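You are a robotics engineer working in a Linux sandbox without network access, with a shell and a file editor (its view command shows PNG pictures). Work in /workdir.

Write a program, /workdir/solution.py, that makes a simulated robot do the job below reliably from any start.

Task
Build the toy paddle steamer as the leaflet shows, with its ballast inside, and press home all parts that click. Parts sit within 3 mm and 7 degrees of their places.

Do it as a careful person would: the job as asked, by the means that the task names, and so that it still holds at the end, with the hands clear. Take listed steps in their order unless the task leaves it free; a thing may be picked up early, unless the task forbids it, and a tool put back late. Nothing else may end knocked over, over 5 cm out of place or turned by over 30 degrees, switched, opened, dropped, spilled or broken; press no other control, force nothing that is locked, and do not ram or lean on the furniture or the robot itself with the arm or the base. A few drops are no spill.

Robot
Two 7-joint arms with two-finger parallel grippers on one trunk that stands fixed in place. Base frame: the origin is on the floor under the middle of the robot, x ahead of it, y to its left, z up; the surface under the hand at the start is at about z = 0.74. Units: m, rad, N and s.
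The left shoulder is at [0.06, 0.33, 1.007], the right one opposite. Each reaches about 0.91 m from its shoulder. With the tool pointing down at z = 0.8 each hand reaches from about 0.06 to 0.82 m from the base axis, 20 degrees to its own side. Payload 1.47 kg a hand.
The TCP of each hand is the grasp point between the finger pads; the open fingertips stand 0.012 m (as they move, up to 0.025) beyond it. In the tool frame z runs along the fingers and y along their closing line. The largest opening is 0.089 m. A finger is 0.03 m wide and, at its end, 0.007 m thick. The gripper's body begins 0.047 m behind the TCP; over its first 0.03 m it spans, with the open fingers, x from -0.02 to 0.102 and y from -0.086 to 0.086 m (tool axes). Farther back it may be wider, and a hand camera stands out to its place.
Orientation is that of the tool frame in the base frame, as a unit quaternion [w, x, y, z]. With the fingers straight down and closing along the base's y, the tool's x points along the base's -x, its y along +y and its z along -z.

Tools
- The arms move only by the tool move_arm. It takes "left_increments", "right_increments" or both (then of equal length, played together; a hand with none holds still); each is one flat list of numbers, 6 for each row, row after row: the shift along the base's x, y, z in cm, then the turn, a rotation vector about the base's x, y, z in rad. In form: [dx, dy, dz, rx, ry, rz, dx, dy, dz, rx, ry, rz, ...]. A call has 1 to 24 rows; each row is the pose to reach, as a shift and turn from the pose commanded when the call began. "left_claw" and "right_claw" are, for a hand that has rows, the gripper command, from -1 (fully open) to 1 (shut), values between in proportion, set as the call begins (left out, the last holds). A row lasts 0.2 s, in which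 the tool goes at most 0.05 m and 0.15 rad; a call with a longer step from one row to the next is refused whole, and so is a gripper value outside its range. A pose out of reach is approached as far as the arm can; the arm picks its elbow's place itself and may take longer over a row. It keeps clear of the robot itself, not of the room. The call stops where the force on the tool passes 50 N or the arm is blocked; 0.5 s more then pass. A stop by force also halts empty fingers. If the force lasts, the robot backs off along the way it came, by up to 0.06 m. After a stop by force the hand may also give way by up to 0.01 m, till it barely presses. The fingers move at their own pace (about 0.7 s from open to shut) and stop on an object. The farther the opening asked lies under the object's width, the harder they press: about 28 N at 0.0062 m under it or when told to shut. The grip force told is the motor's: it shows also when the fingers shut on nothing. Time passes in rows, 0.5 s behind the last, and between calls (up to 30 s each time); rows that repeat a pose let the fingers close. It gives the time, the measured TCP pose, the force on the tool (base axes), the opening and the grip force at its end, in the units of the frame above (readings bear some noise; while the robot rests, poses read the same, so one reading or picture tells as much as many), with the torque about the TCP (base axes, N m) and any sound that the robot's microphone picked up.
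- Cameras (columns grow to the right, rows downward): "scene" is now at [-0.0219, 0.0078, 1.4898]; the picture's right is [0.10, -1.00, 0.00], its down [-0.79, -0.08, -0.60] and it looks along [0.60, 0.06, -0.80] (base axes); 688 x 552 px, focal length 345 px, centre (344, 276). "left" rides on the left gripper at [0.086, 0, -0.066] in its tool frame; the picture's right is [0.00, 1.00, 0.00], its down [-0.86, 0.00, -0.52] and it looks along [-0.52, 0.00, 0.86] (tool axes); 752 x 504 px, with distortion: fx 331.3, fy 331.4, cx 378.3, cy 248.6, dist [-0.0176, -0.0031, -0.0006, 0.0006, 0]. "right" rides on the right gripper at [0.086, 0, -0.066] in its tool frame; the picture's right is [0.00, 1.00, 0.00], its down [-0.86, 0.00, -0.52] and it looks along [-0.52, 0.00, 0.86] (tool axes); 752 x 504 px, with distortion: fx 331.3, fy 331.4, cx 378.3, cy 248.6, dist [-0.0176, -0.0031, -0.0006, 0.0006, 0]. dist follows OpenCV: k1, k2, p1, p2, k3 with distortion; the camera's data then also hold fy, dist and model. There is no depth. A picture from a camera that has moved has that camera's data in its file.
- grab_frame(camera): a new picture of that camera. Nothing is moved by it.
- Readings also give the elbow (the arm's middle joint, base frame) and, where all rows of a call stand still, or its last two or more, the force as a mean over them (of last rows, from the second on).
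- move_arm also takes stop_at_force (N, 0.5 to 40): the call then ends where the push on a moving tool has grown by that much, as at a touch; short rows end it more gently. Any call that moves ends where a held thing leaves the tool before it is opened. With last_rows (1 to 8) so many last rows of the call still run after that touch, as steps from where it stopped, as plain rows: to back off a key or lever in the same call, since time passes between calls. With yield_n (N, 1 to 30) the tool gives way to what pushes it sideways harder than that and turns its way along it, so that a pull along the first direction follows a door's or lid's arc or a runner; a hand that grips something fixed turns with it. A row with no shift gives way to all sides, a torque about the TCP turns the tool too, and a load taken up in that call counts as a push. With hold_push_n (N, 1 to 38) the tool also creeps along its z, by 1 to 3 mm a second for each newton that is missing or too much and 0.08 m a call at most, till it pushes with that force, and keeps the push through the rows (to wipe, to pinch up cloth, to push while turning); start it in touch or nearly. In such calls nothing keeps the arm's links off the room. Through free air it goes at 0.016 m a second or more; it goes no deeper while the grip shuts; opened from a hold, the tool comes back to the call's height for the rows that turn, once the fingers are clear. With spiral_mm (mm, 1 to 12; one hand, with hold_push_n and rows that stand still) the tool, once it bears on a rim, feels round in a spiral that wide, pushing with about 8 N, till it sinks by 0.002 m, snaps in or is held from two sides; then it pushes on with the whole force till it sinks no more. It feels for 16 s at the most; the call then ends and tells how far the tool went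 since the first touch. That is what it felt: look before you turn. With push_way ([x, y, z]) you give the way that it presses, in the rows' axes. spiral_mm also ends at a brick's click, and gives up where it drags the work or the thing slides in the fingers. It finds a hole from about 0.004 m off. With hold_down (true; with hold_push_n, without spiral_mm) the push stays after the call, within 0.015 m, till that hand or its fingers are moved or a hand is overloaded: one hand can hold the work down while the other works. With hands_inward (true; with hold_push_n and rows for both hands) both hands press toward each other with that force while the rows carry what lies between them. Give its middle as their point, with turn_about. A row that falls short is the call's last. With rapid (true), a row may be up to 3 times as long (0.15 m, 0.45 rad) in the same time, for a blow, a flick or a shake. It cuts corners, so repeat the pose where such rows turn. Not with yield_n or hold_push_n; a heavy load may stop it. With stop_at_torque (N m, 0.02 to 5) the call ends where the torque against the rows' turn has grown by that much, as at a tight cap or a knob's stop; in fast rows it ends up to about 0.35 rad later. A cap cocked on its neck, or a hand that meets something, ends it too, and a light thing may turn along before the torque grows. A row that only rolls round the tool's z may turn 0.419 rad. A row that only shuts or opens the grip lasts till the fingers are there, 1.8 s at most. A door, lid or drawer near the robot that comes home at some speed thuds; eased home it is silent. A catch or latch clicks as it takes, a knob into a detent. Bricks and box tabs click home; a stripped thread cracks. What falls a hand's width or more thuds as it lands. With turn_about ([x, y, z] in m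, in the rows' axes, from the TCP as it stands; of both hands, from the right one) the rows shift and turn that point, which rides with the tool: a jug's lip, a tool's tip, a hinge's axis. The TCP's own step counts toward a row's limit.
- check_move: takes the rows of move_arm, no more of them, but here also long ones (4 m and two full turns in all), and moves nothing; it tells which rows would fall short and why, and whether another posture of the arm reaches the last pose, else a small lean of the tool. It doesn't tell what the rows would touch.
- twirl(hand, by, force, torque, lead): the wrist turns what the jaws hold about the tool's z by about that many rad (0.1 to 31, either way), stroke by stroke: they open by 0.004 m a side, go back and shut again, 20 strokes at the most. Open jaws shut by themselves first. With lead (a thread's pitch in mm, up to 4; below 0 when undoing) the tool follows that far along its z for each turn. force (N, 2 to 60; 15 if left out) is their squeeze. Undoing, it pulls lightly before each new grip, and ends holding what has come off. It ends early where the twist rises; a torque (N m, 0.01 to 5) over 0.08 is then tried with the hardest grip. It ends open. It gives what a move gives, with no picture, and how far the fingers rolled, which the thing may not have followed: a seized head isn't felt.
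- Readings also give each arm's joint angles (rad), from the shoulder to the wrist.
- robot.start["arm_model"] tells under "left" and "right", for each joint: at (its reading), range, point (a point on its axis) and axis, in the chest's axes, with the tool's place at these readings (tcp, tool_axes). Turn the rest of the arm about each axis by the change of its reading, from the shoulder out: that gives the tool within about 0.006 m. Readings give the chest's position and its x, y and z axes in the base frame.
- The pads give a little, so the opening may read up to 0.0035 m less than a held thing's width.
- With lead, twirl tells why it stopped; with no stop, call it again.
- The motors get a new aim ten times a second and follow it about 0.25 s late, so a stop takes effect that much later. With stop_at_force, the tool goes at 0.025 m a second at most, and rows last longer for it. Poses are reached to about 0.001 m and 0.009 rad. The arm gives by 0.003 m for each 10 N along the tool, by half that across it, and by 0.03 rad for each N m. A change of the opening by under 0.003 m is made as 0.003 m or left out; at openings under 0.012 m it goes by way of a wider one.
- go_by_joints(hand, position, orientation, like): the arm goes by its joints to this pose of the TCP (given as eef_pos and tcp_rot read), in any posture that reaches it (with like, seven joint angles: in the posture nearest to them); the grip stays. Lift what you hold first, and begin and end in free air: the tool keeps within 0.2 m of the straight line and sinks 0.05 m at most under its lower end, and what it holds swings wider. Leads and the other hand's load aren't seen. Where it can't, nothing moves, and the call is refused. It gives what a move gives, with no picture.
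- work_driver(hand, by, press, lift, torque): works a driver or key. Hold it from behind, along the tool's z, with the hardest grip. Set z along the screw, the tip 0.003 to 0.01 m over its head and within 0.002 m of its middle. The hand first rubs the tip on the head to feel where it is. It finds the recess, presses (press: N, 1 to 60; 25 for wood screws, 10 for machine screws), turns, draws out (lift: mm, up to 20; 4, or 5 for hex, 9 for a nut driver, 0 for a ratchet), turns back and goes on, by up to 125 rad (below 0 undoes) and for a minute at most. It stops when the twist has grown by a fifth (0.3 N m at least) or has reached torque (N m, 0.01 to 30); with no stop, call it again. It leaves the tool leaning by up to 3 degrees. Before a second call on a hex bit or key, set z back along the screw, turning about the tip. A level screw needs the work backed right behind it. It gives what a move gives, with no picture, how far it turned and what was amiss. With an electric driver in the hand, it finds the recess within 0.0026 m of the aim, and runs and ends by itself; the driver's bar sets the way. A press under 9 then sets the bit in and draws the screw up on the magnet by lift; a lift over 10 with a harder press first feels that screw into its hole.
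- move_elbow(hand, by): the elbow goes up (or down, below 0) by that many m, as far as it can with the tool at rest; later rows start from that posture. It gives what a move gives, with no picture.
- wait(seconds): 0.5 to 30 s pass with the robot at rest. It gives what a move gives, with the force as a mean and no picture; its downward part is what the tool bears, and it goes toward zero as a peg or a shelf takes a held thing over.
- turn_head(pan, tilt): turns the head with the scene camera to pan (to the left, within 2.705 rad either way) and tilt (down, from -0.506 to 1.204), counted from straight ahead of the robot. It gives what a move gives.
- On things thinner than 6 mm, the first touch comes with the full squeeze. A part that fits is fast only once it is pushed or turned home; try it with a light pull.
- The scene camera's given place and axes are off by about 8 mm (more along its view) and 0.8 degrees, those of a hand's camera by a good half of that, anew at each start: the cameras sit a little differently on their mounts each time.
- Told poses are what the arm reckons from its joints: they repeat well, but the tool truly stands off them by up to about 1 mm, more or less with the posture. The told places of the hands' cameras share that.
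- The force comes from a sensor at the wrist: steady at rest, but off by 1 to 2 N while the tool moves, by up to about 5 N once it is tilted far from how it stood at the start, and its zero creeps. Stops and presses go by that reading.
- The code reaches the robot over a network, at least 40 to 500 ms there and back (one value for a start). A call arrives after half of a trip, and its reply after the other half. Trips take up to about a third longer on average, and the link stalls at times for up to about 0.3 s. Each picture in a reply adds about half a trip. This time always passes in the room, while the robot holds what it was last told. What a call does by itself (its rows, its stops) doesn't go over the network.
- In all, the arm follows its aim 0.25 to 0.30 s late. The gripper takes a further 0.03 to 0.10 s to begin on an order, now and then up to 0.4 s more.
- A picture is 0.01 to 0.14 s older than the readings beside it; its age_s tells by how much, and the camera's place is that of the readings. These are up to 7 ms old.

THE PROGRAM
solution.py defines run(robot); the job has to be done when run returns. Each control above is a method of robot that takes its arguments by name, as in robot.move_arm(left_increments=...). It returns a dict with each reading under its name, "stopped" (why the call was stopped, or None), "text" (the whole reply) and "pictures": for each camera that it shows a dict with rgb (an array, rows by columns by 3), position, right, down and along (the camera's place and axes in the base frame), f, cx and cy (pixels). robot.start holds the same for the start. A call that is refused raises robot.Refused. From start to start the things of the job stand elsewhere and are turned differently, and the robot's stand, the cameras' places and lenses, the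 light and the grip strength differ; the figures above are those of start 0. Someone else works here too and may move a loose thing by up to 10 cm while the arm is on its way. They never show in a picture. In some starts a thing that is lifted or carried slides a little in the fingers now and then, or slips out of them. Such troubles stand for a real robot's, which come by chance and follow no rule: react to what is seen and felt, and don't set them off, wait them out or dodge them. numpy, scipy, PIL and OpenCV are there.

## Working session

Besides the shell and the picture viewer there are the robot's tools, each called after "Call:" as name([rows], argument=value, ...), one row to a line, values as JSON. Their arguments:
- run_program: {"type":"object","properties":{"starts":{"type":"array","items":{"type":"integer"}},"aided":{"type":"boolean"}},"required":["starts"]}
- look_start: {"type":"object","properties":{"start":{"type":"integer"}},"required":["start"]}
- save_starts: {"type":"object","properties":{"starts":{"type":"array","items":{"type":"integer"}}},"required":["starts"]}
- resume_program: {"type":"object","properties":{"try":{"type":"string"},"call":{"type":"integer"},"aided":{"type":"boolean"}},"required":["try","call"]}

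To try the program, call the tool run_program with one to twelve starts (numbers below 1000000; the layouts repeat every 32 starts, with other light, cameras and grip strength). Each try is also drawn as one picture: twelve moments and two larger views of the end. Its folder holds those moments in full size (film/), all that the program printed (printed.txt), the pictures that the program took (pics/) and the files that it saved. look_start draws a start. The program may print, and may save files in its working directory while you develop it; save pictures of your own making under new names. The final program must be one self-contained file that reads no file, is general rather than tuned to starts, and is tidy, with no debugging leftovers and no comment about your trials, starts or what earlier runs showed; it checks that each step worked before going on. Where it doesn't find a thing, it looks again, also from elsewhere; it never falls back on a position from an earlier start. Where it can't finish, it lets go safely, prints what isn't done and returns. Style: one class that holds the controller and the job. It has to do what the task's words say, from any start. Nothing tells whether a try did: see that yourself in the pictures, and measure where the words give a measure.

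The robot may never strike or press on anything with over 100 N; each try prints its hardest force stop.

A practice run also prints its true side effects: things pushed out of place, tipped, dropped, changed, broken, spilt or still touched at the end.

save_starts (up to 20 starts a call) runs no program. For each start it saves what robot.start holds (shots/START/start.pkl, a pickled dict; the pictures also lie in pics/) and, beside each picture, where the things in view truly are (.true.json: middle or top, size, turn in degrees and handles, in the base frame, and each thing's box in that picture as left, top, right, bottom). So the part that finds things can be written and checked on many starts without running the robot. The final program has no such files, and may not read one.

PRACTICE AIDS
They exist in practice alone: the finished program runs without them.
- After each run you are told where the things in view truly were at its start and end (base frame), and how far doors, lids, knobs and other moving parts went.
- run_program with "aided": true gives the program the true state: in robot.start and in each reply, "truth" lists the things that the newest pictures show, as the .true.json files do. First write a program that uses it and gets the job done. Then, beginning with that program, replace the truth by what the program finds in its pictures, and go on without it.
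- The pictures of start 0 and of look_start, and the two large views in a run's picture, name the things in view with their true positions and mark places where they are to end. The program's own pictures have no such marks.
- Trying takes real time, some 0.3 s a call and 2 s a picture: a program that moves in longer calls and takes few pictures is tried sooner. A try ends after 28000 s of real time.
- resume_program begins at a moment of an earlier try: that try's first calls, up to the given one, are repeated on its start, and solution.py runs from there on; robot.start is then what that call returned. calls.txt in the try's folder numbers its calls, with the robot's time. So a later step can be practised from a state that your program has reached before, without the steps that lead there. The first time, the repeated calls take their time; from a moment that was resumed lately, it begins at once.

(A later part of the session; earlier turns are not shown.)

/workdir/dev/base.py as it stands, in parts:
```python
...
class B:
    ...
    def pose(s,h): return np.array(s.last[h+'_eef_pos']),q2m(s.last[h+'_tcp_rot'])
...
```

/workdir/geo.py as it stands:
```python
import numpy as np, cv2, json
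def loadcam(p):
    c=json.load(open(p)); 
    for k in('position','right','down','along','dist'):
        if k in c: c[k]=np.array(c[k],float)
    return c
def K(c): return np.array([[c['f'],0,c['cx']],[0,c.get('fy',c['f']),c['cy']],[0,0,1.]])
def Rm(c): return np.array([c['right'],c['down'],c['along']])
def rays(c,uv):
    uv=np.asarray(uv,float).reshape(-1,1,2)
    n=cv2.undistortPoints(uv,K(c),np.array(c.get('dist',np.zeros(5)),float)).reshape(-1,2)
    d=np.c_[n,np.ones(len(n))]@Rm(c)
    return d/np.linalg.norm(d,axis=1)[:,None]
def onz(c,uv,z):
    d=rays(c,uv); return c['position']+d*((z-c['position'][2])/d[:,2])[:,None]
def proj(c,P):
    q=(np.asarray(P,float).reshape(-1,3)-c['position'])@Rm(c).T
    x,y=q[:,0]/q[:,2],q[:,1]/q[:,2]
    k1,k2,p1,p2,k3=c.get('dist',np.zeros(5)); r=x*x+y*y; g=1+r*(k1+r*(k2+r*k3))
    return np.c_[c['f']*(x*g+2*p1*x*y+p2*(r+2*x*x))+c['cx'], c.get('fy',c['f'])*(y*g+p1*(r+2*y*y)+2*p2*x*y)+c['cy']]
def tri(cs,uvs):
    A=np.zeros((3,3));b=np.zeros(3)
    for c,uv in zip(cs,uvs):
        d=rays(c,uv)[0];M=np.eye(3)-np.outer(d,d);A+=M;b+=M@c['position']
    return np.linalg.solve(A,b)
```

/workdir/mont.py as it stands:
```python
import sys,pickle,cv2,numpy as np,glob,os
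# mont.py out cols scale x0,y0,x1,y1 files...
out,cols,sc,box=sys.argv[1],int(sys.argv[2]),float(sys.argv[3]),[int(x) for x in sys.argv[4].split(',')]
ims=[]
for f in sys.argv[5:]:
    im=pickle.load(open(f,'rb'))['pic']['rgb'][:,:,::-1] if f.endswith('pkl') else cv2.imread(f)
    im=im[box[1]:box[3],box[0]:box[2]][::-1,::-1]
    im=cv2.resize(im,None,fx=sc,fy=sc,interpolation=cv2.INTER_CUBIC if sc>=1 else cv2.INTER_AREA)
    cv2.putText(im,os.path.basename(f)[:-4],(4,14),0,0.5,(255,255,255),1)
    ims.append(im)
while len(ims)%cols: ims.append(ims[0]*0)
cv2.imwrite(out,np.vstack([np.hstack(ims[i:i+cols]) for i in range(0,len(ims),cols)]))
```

View /tmp/a.png

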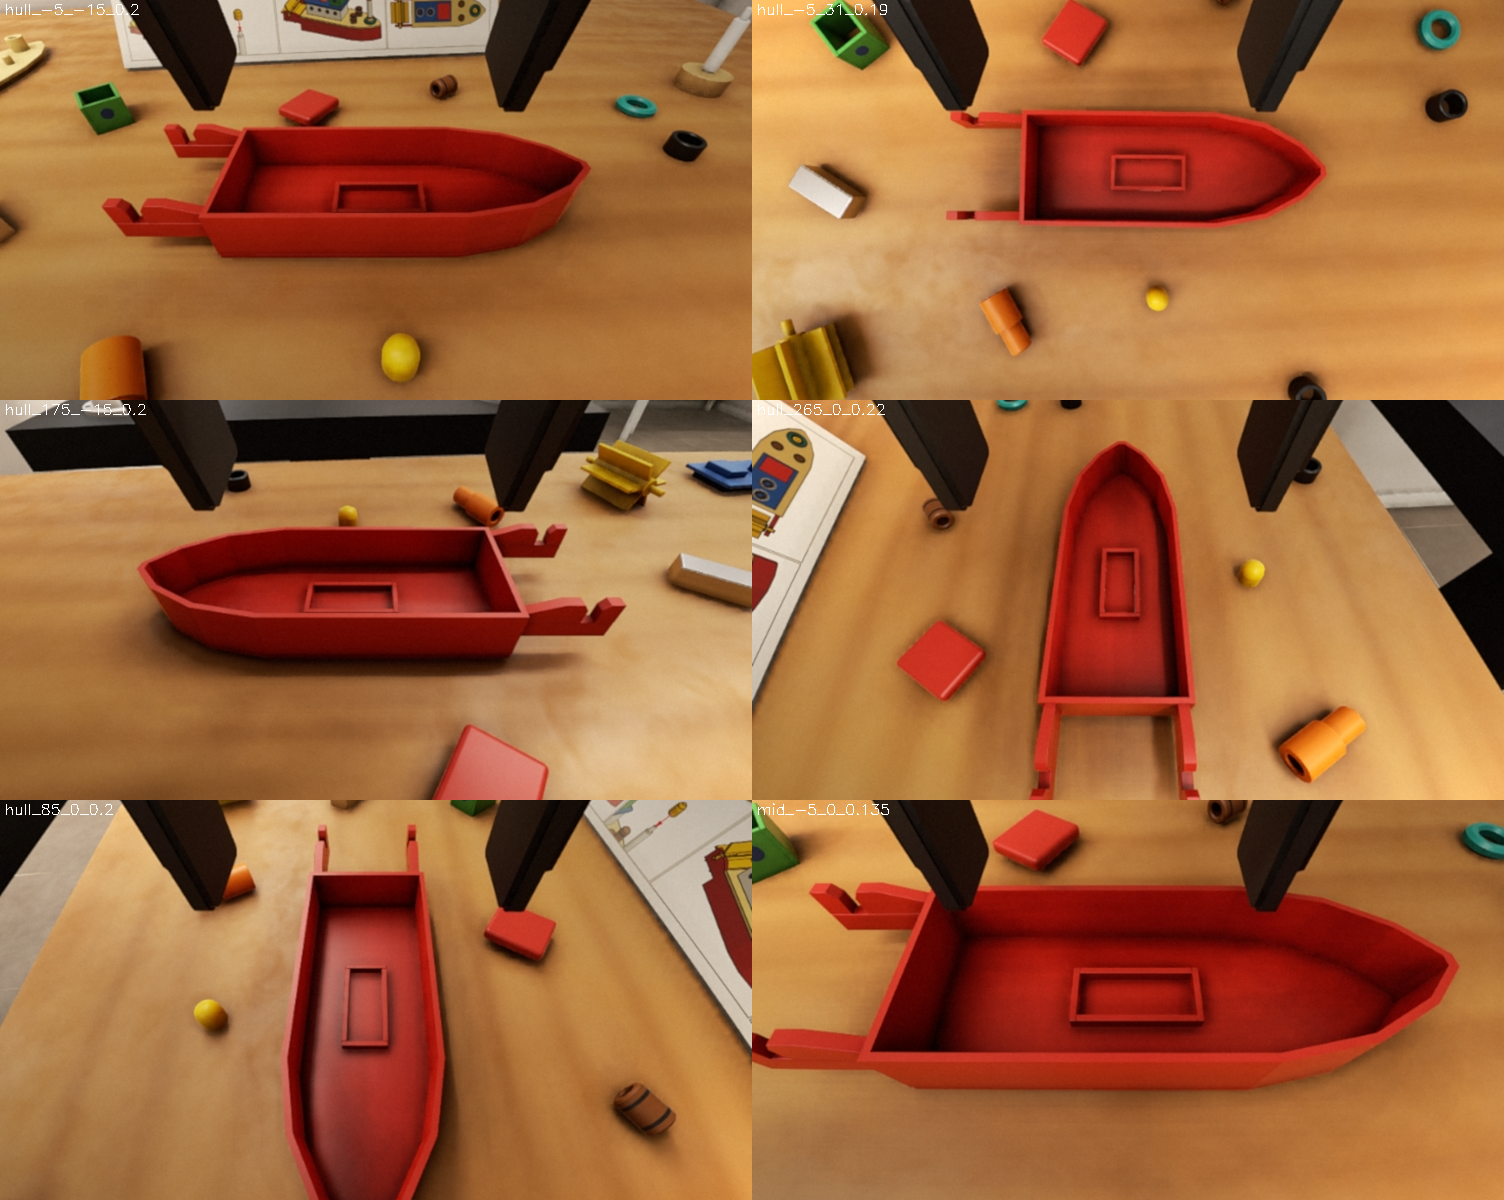

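View /tmp/b.png

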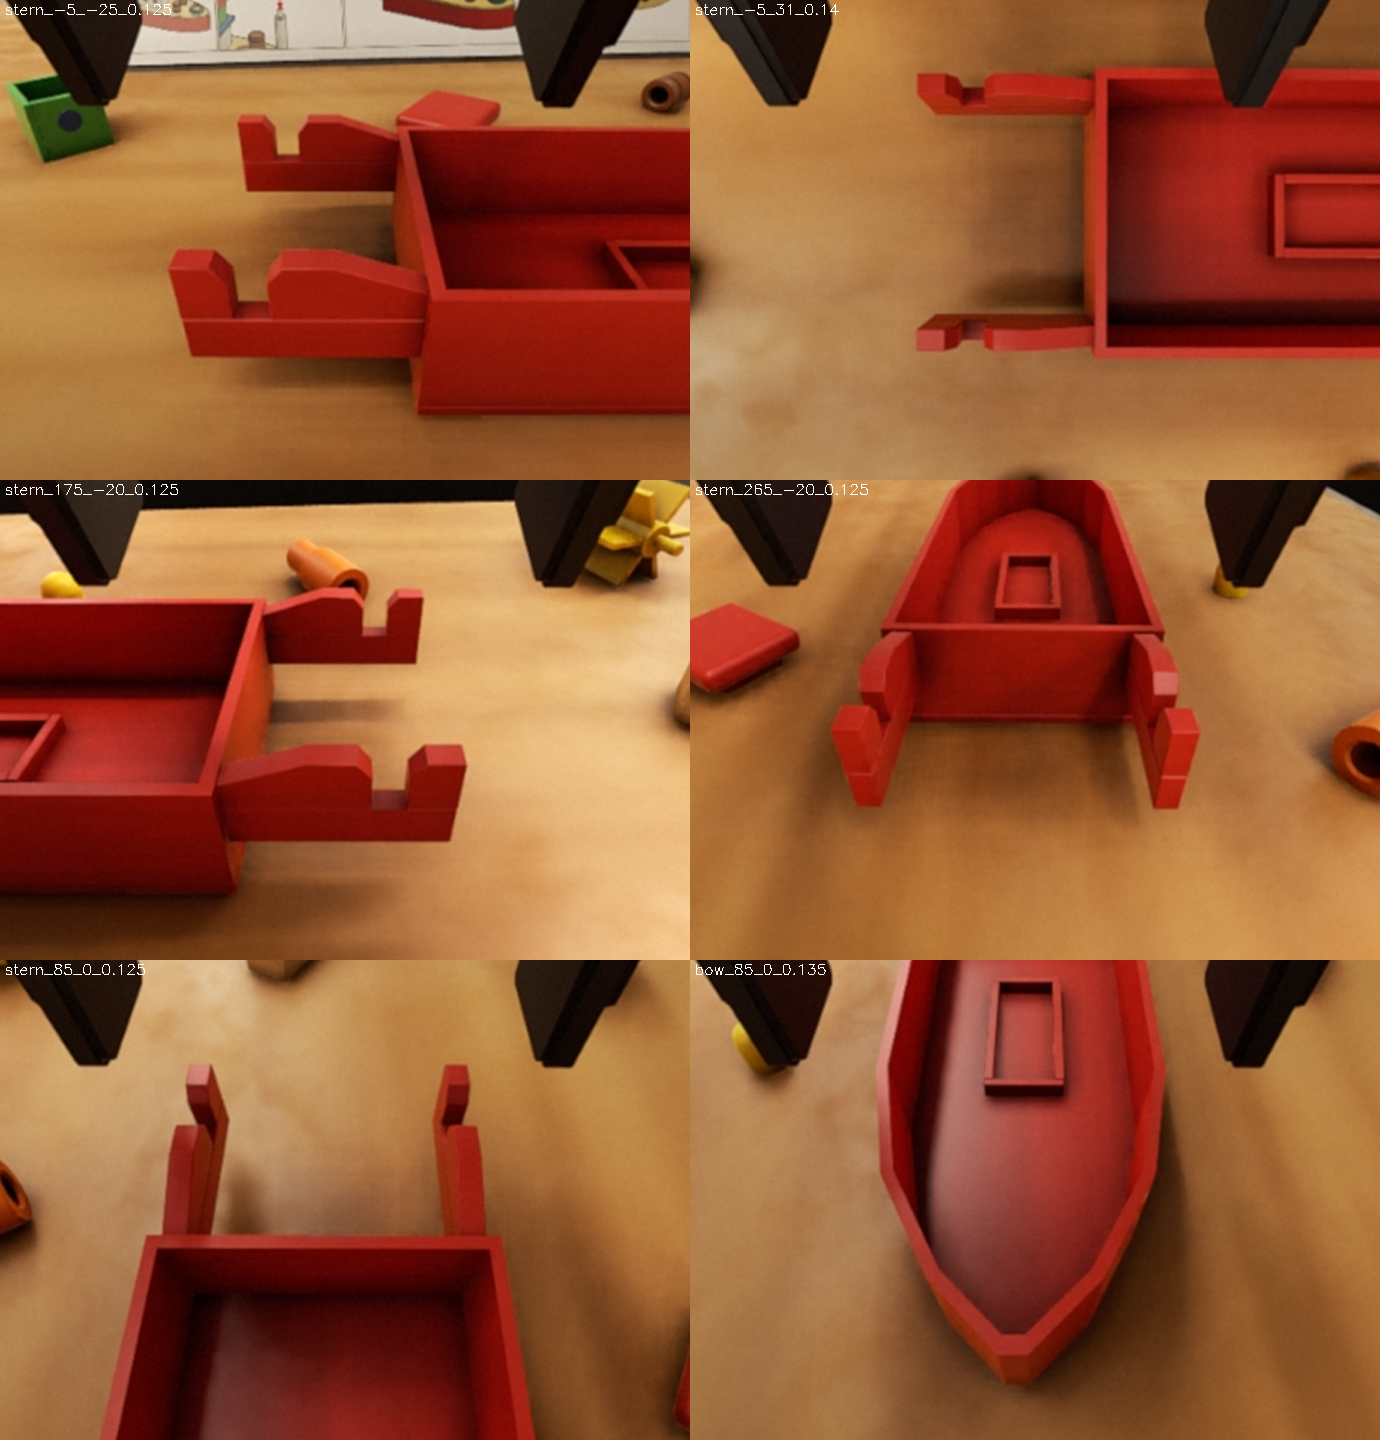

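```bash
cd /workdir; R=runs/004_start0; python3 mont.py /tmp/a.png 2 1.5 130,90,630,400 $R/deck*.pkl $R/wheel_107*.pkl;  python3 mont.py /tmp/b.png 3 1.5 210,130,550,380 $R/sun*.pkl $R/cabin*.pkl $R/wheel_1[79]*.pkl $R/ballast_55*; python3 mont.py /tmp/c.png 5 2 303,175,453,325 $R/house_[13]*.pkl $R/roof*.pkl $R/cap*.pkl $R/funnel*.pkl $R/barrel* $R/band* $R/ring_0_-20* $R/ballast_145*; python3 mont.py /tmp/d.png 3 1.5 280,100,480,380 $R/mast*
```

```text
(no output)
```

View /tmp/a.png

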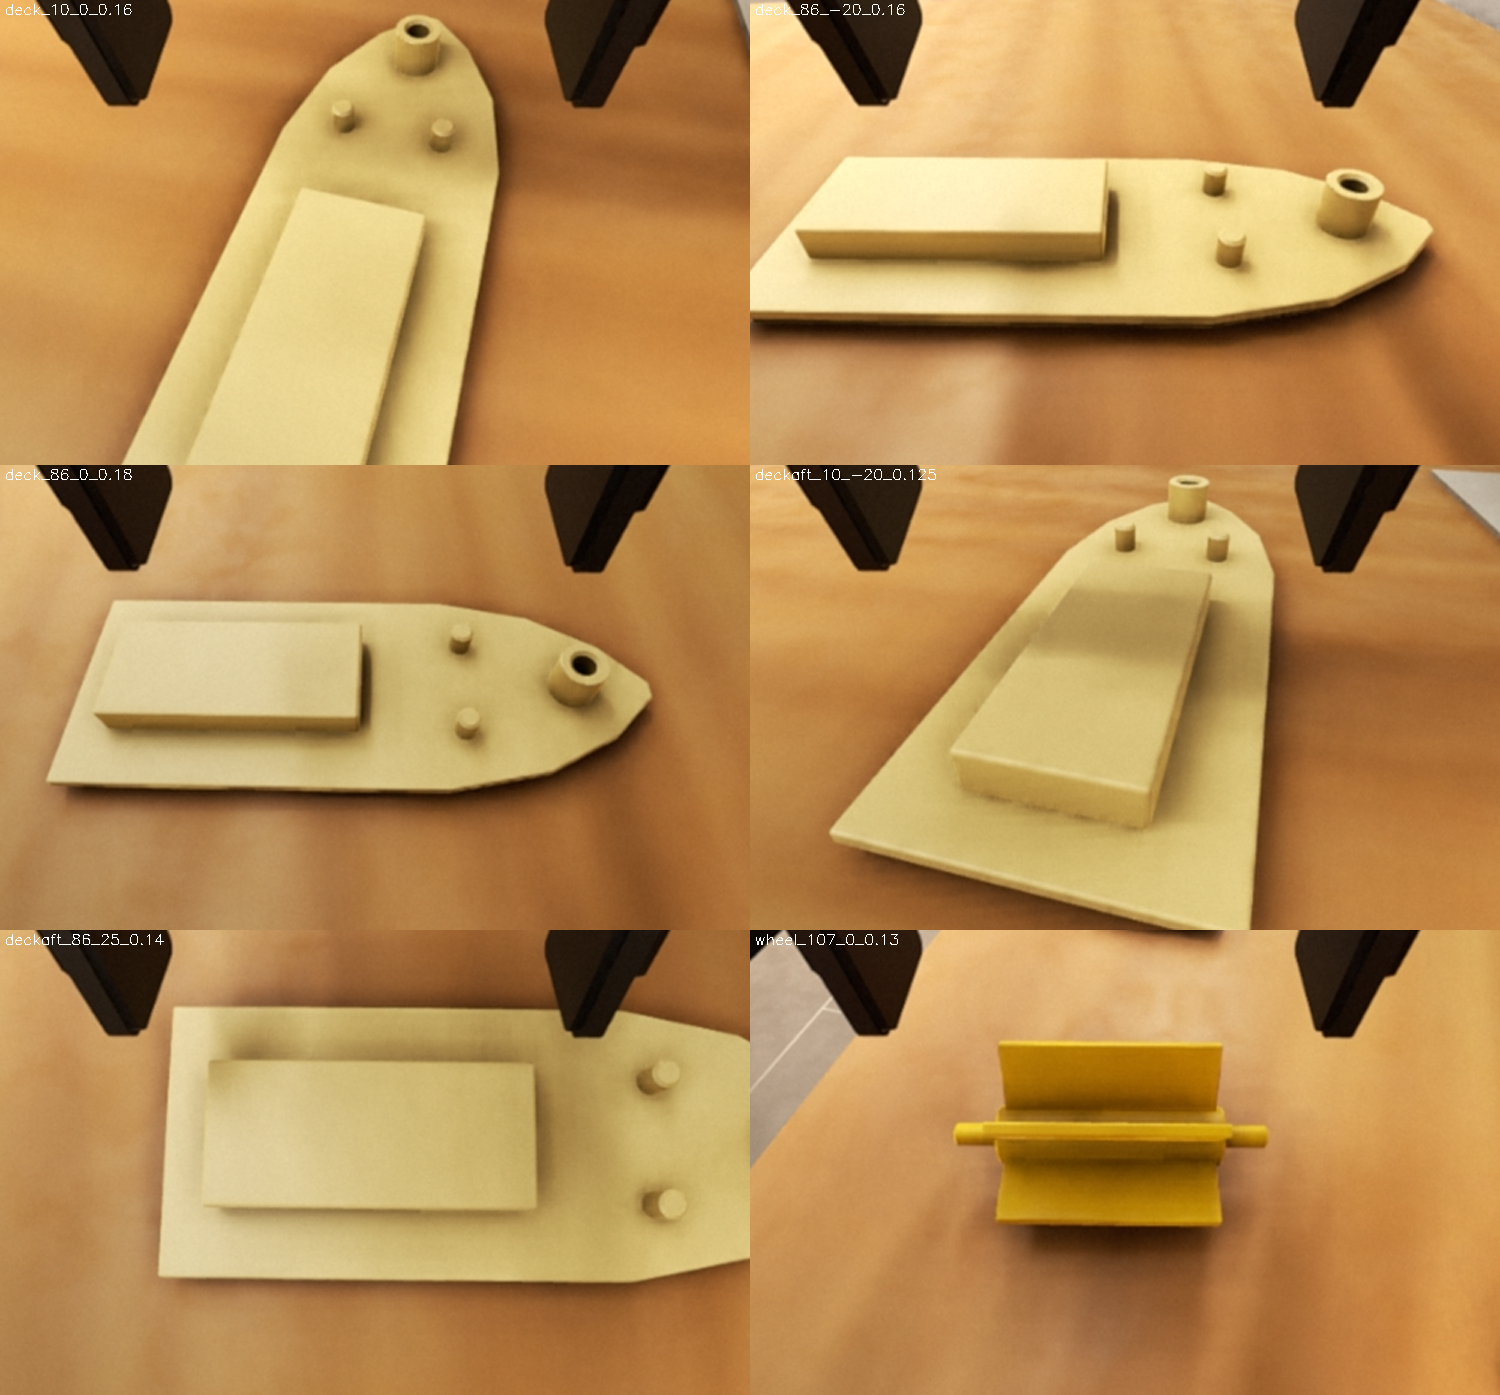

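View /tmp/b.png

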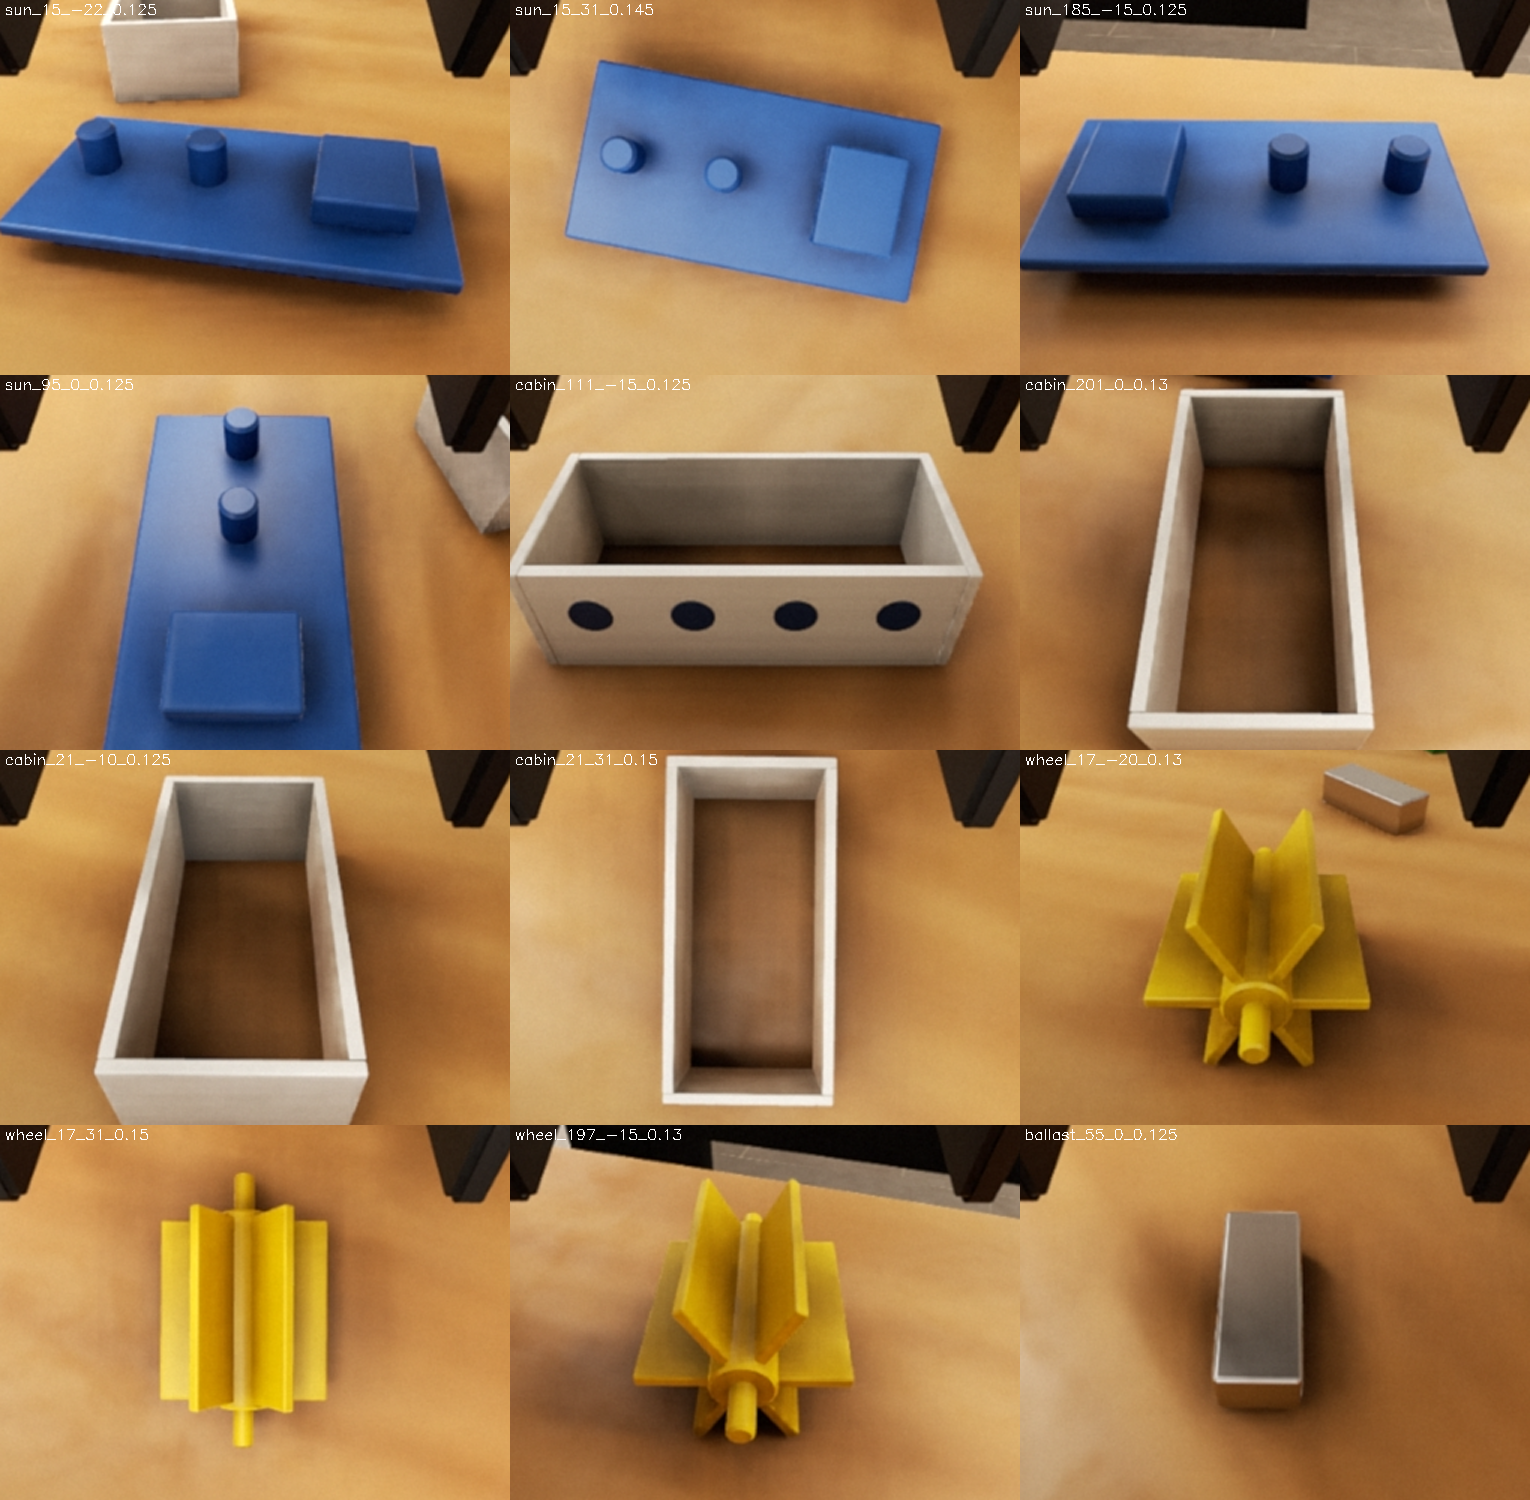

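View /tmp/c.png

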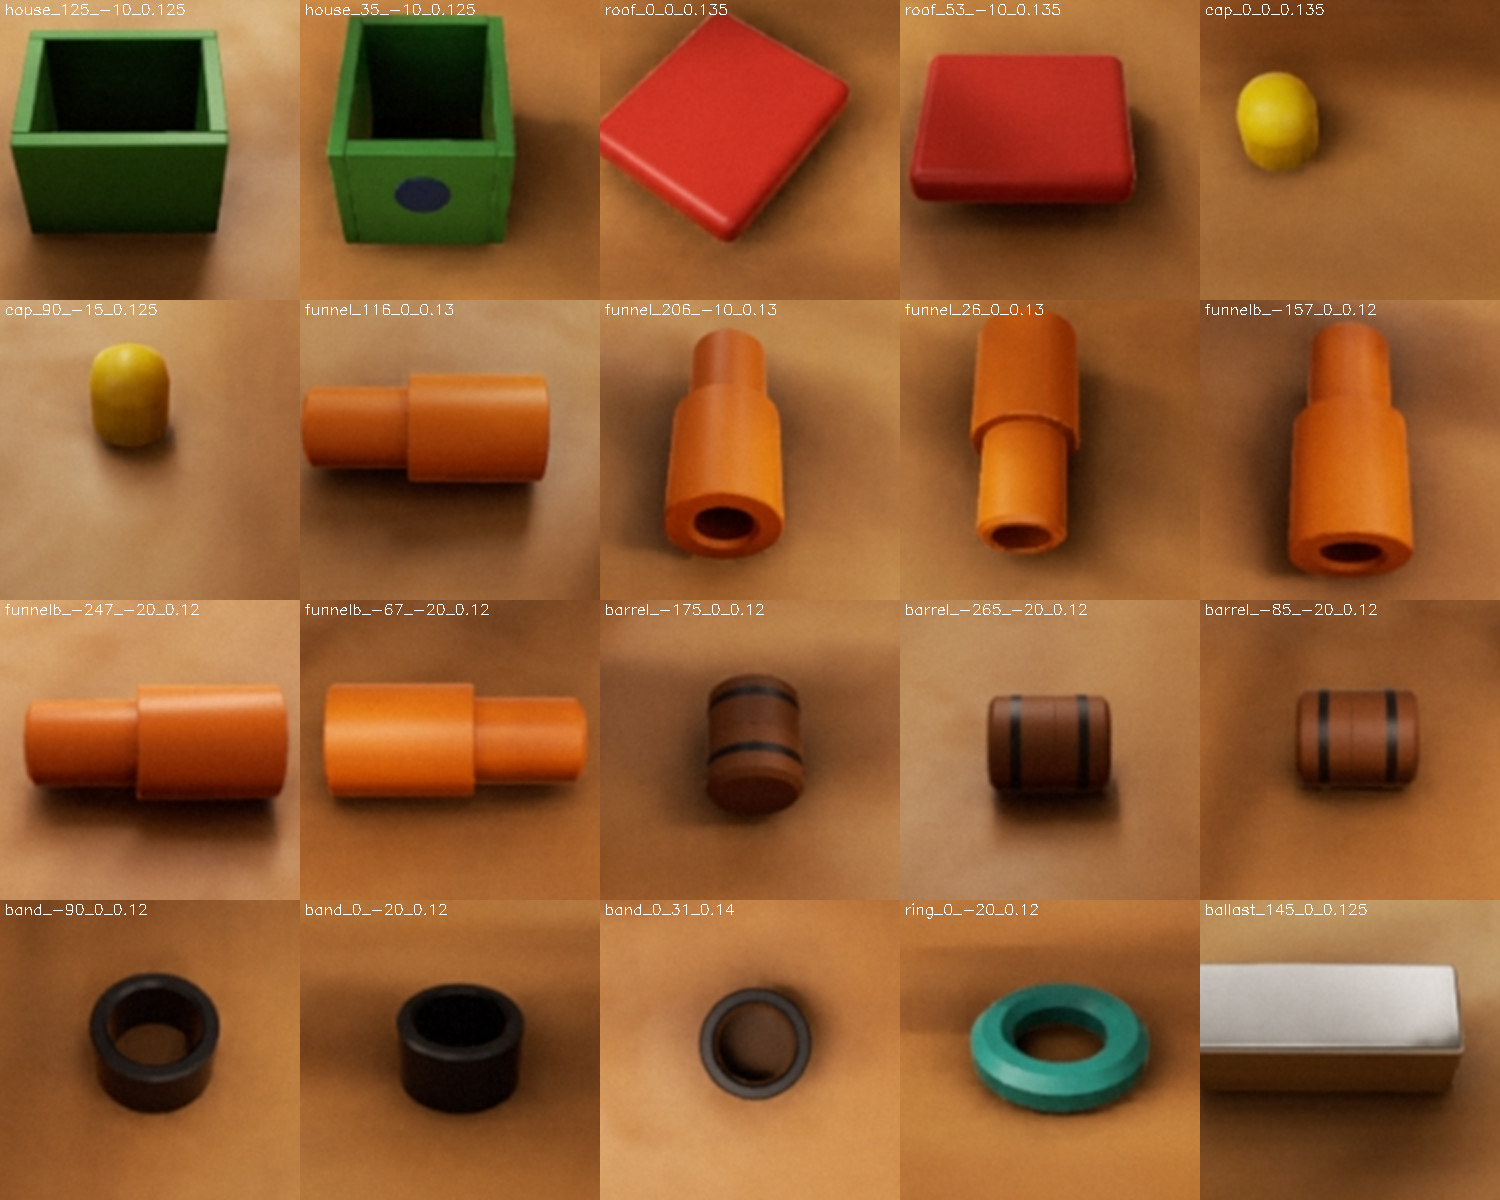

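View /tmp/d.png

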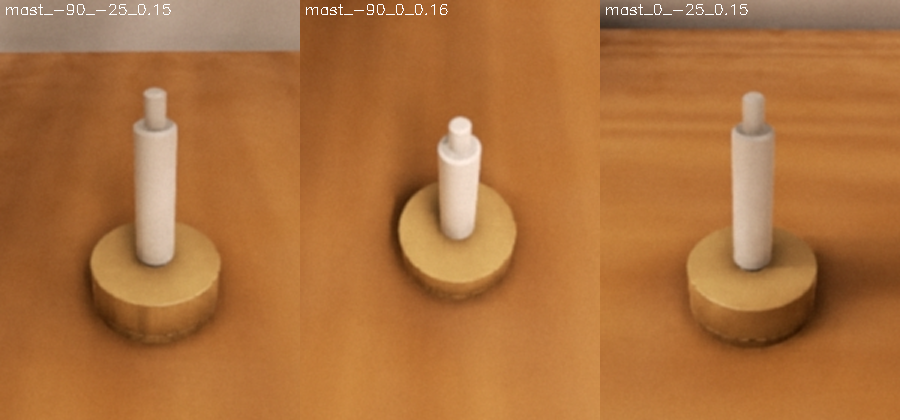

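```bash
cd /workdir
cat > ba.py <<'E'
import pickle,glob,numpy as np,cv2,itertools
from geo import *
from scipy.spatial.transform import Rotation as Rot
from scipy.optimize import least_squares
fs=[f for f in sorted(glob.glob('runs/004_start0/*.pkl')) if pickle.load(open(f,'rb'))['hand']=='left']+sorted(glob.glob('runs/003_start0/*.pkl'))
P=[pickle.load(open(f,'rb'))['pic'] for f in fs]
d=pickle.load(open(fs[0],'rb')); print(d['keys'],d['text'][:300]); print({k:v for k,v in P[0].items() if k!='rgb'}); print(d['read'])
sift=cv2.SIFT_create(contrastThreshold=0.006)
mask=np.full((504,752),255,np.uint8); mask[315:,:270]=0; mask[315:,480:]=0
F=[sift.detectAndCompute(cv2.cvtColor(p['rgb'],cv2.COLOR_RGB2GRAY),mask) for p in P]
print([len(f[0]) for f in F])
bf=cv2.BFMatcher(); M=[]
for i,j in itertools.combinations(range(len(P)),2):
    if np.linalg.norm(P[i]['position']-P[j]['position'])>0.25: continue
    m=[a for a,b in bf.knnMatch(F[i][1],F[j][1],k=2) if a.distance<0.7*b.distance]
    if len(m)<5: continue
    u=np.array([F[i][0][a.queryIdx].pt for a in m]);v=np.array([F[j][0][a.trainIdx].pt for a in m])
    M.append((i,j,u,v))
def cams(x):
    out=[]
    for p in P:
        R=Rm(p); U,_,V=np.linalg.svd(R); R=U@V; c=dict(p); c['position']=p['position']+R.T@x[:3]*1e-3
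        R2=Rot.from_rotvec(x[3:6]*1e-3).as_matrix().T@R; c['right'],c['down'],c['along']=R2
        if len(x)>6: c['f']=p['f']+x[6];c['fy']=p['fy']+x[6];c['cx']=p['cx']+x[7];c['cy']=p['cy']+x[8]
        out.append(c)
    return out
def res(x):
    C=cams(x); r=[]
    for i,j,u,v in M:
        a=rays(C[i],u);b=rays(C[j],v);t=C[j]['position']-C[i]['position'];t/=np.linalg.norm(t)
        na=np.cross(t,a);nb=np.cross(t,b)
        r.append(331*(na*b).sum(1)/np.sqrt((na**2).sum(1)+(nb**2).sum(1)))
    return np.concatenate(r)
x=np.zeros(6)
for fsz in (4,1,.4):
    x=least_squares(res,x,loss='cauchy',f_scale=fsz,diff_step=None).x; r=res(x); print(x.round(2),len(r),np.median(abs(r)),(abs(r)<1).mean())
x=least_squares(res,np.r_[x,0,0,0],loss='cauchy',f_scale=.4).x; r=res(x); print(x.round(2),np.median(abs(r)),(abs(r)<1).mean())
E
python3 ba.py
```

```text
['stopped', 'text', 'taken', 'truth', 'pictures'] taken
{'position': array([0.6155, 0.2415, 0.8559]), 'right': array([-0.5749, -0.8182, -0.0017]), 'down': array([-0.7012,  0.4917,  0.5163]), 'along': array([-0.4215,  0.298 , -0.8564]), 'f': 331.3, 'cx': 378.3, 'cy': 248.6, 'fy': 331.4, 'dist': array([-0.0176, -0.0031, -0.0006,  0.0006,  0.    ]), 'model': 'radial', 'age_s': 0.042}
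{'stopped': None, 'clock': 113.2, 'left_eef_pos': [0.545, 0.2915, 0.7894], 'left_tcp_rot': [-0.001, 0.953, -0.302, 0.0], 'left_force': [0.3, 0.1, 0.0], 'left_ft_torque': [-0.01, 0.03, -0.01], 'left_opening': 0.0888, 'left_gripper_force': 0.1, 'left_joint angles': [1.161, 0.747, -1.157, 2.11, 0.904, 0.913, -1.147], 'left_elbow': [0.19, 0.1521, 1.2079], 'right_eef_pos': [0.3507, -0.349, 1.0501], 'right_tcp_rot': [0.0, 0.0, 1.0, 0.0], 'right_force': [0.0, 0.6, -0.6], 'right_ft_torque': [-0.07, 0.0, 0.0], 'right_opening': 0.0888, 'right_gripper_force': 0.1, 'right_joint angles': [0.527, -0.728, -0.417, 2.36, -0.274, 1.468, -2.904], 'right_elbow': [-0.067, -0.428, 1.258], "left joints allow a turn about the tool's z of": [2.443, -4.363], 'chest position': [0.0001, 0.0001, 1.0071], 'chest axes': [[1.0, 0.0, 0.0], [0.0, 1.0, 0.0], [0.0, 0.0, 1.0]], 'head pan, tilt': [0.096, 0.925], 'truth': [{'name': 'toy hull', 'centre': [0.56, 0.038, 0.76], 'size': [0.26, 0.08, 0.04], 'yaw': -95.0, 'tilt': 0, 'foot_top_z': [0.74, 0.78]}, {'name': 'ballast block', 'centre': [0.562, 0.28, 0.748], 'size': [0.05, 0.02, 0.016], 'yaw': -125.0, 'tilt': 0, 'foot_top_z': [0.74, 0.756]}, {'name': 'paddle wheel', 'centre': [0.43, 0.291, 0.762], 'size': [0.05, 0.045, 0.082], 'yaw': -73.0, 'tilt': 90, 'foot_top_z': [0.74, 0.785]}, {'name': 'funnel band', 'centre': [0.382, -0.078, 0.747], 'size': [0.024, 0.024, 0.014], 'yaw': -102.0, 'tilt': 0, 'foot_top_z': [0.74, 0.754]}, {'name': 'funnel band', 'centre': [0.596, -0.212, 0.747], 'size': [0.024, 0.024, 0.014], 'yaw': -72.0, 'tilt': 0, 'foot_top_z': [0.74, 0.754]}, {'name': 'toy mast', 'centre': [0.699, -0.317, 0.781], 'size': [0.012, 0.012, 0.074], 'yaw': -65.0, 'tilt': 0, 'foot_top_z': [0.744, 0.818]}, {'name': 'life ring', 'centre': [0.661, -0.219, 0.744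], 'size': [0.033, 0.033, 0.008], 'yaw': 84.0, 'tilt': 0, 'foot_top_z': [0.74, 0.748]}, {'name': 'main deck', 'centre': [0.769, 0.44, 0.753], 'size': [0.212, 0.08, 0.026], 'yaw': -4.0, 'tilt': 0, 'foot_top_z': [0.74, 0.766]}, {'name': 'long cabin', 'centre': [0.51, 0.52, 0.755], 'size': [0.096, 0.047, 0.03], 'yaw': 21.0, 'tilt': 0, 'foot_top_z': [0.74, 0.77]}, {'name': 'sun deck', 'centre': [0.405, 0.46, 0.752], 'size': [0.104, 0.054, 0.024], 'yaw': -85.0, 'tilt': 0, 'foot_top_z': [0.74, 0.764]}, {'name': 'wheelhouse', 'centre': [0.684, 0.255, 0.753], 'size': [0.03, 0.036, 0.026], 'yaw': 125.0, 'tilt': 0, 'foot_top_z': [0.74, 0.766]}, {'name': 'wheelhouse roof', 'centre': [0.673, 0.079, 0.747], 'size': [0.036, 0.042, 0.015], 'yaw': -127.0, 'tilt': 0, 'foot_top_z': [0.74, 0.755]}, {'name': 'toy funnel', 'centre': [0.454, 0.143, 0.75], 'size': [0.021, 0.021, 0.046], 'yaw': -154.0, 'tilt': 90, 'foot_top_z': [0.74, 0.761]}, {'name': 'toy barrel', 'centre': [0.482, -0.318, 0.749], 'size': [0.018, 0.018, 0.022], 'yaw': -175.0, 'tilt': 90, 'foot_top_z': [0.74, 0.758]}, {'name': 'toy funnel', 'centre': [0.414, -0.375, 0.75], 'size': [0.021, 0.021, 0.046], 'yaw': -157.0, 'tilt': 90, 'foot_top_z': [0.74, 0.761]}, {'name': 'toy barrel', 'centre': [0.702, -0.047, 0.749], 'size': [0.018, 0.018, 0.022], 'yaw': 122.0, 'tilt': 90, 'foot_top_z': [0.74, 0.758]}]}
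[286, 374, 653, 437, 561, 392, 522, 395, 359, 761, 364, 521, 293, 627, 274, 582, 579, 526, 351, 423, 524, 1014, 857, 621, 731, 701, 627, 780, 459, 669, 1079, 686, 665, 933, 595, 807, 869, 681, 737, 724, 903, 770, 700, 2191, 1183, 769, 1069, 2006, 957, 1425, 2286, 2142, 2267]
[-6.5  -3.56 -1.2   1.46  6.9  -3.02] 21227 0.512291876714596 0.5563668912234419
[-5.67 -3.82 -0.92  1.18  4.76 -3.26] 21227 0.4899460742182311 0.5567908795402082
[-5.65 -3.87 -0.85  1.16  4.72 -3.31] 21227 0.49003603236435794 0.5568379893531823
[-5.84 -4.1  -1.08  3.34  3.23 -3.49  0.03 -0.85 -1.45] 0.478531776030411 0.5568850991661564
```

```bash
cd /workdir; cat > ortho.py <<'E'
import pickle,numpy as np,cv2
from geo import *
from scipy.spatial.transform import Rotation as Rot
X={'left':np.array([-5.65,-3.87,-0.85,1.16,4.72,-3.31])}
def cam(name,run='runs/004_start0/'):
    d=pickle.load(open(run+name+'.pkl','rb')); p=d['pic']; x=X.get(d['hand'],np.zeros(6))
    R=Rm(p); U,_,V=np.linalg.svd(R); R=U@V; c=dict(p); c['position']=p['position']+R.T@x[:3]*1e-3
    c['right'],c['down'],c['along']=Rot.from_rotvec(x[3:6]*1e-3).as_matrix().T@R
    return c
def ortho(name,o,yaw,plane,val,ur,vr,sc=5):
    c=cam(name); R=Rot.from_rotvec([0,0,np.radians(yaw)]).as_matrix()
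    u,v=np.meshgrid(np.arange(ur[0]*sc,ur[1]*sc)/sc,np.arange(vr[1]*sc,vr[0]*sc,-1)/sc); w=np.full_like(u,val)
    Q={'z':(u,v,w),'y':(u,w,v),'x':(w,u,v)}[plane]
    P=np.stack(Q,-1).reshape(-1,3)@R.T*1e-3+o
    uv=proj(c,P).reshape(*u.shape,2).astype(np.float32)
    im=cv2.remap(c['rgb'][:,:,::-1],uv[...,0],uv[...,1],cv2.INTER_CUBIC); ov=im.copy()
    for a in range(ur[0]//10*10,ur[1],10):
        cv2.line(ov,((a-ur[0])*sc,0),((a-ur[0])*sc,9999),(255,255,255)); cv2.putText(im,str(a),((a-ur[0])*sc+2,12),0,.4,(255,255,255))
    for a in range(vr[0]//10*10,vr[1],10):
        cv2.line(ov,(0,(vr[1]-a)*sc),(9999,(vr[1]-a)*sc),(255,255,255)); cv2.putText(im,str(a),(2,(vr[1]-a)*sc-2),0,.4,(255,255,255))
    return cv2.addWeighted(im,.75,ov,.25,0)
def stack(ims,f):
    w=max(i.shape[1] for i in ims); cv2.imwrite(f,np.vstack([np.pad(i,((0,4),(0,w-i.shape[1]),(0,0))) for i in ims]))
E
python3 -c "
from ortho import *
a=np.radians(-95);o=np.array([.56+.024*np.cos(a),.038+.024*np.sin(a),.74])
stack([ortho('hull_-5_31_0.19',o,-95,'z',32,(-165,115),(-46,46)),ortho('mid_-5_0_0.135',o,-95,'z',10,(-60,60),(-20,20)),ortho('stern_-5_-25_0.125',o,-95,'y',-37,(-165,-60),(-5,48),8),
ortho('deck_86_0_0.18',np.array([.769,.44,.74]),-4,'z',12,(-115,115),(-46,46))],'/tmp/a.png')
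"
```

```text
(no output)
```

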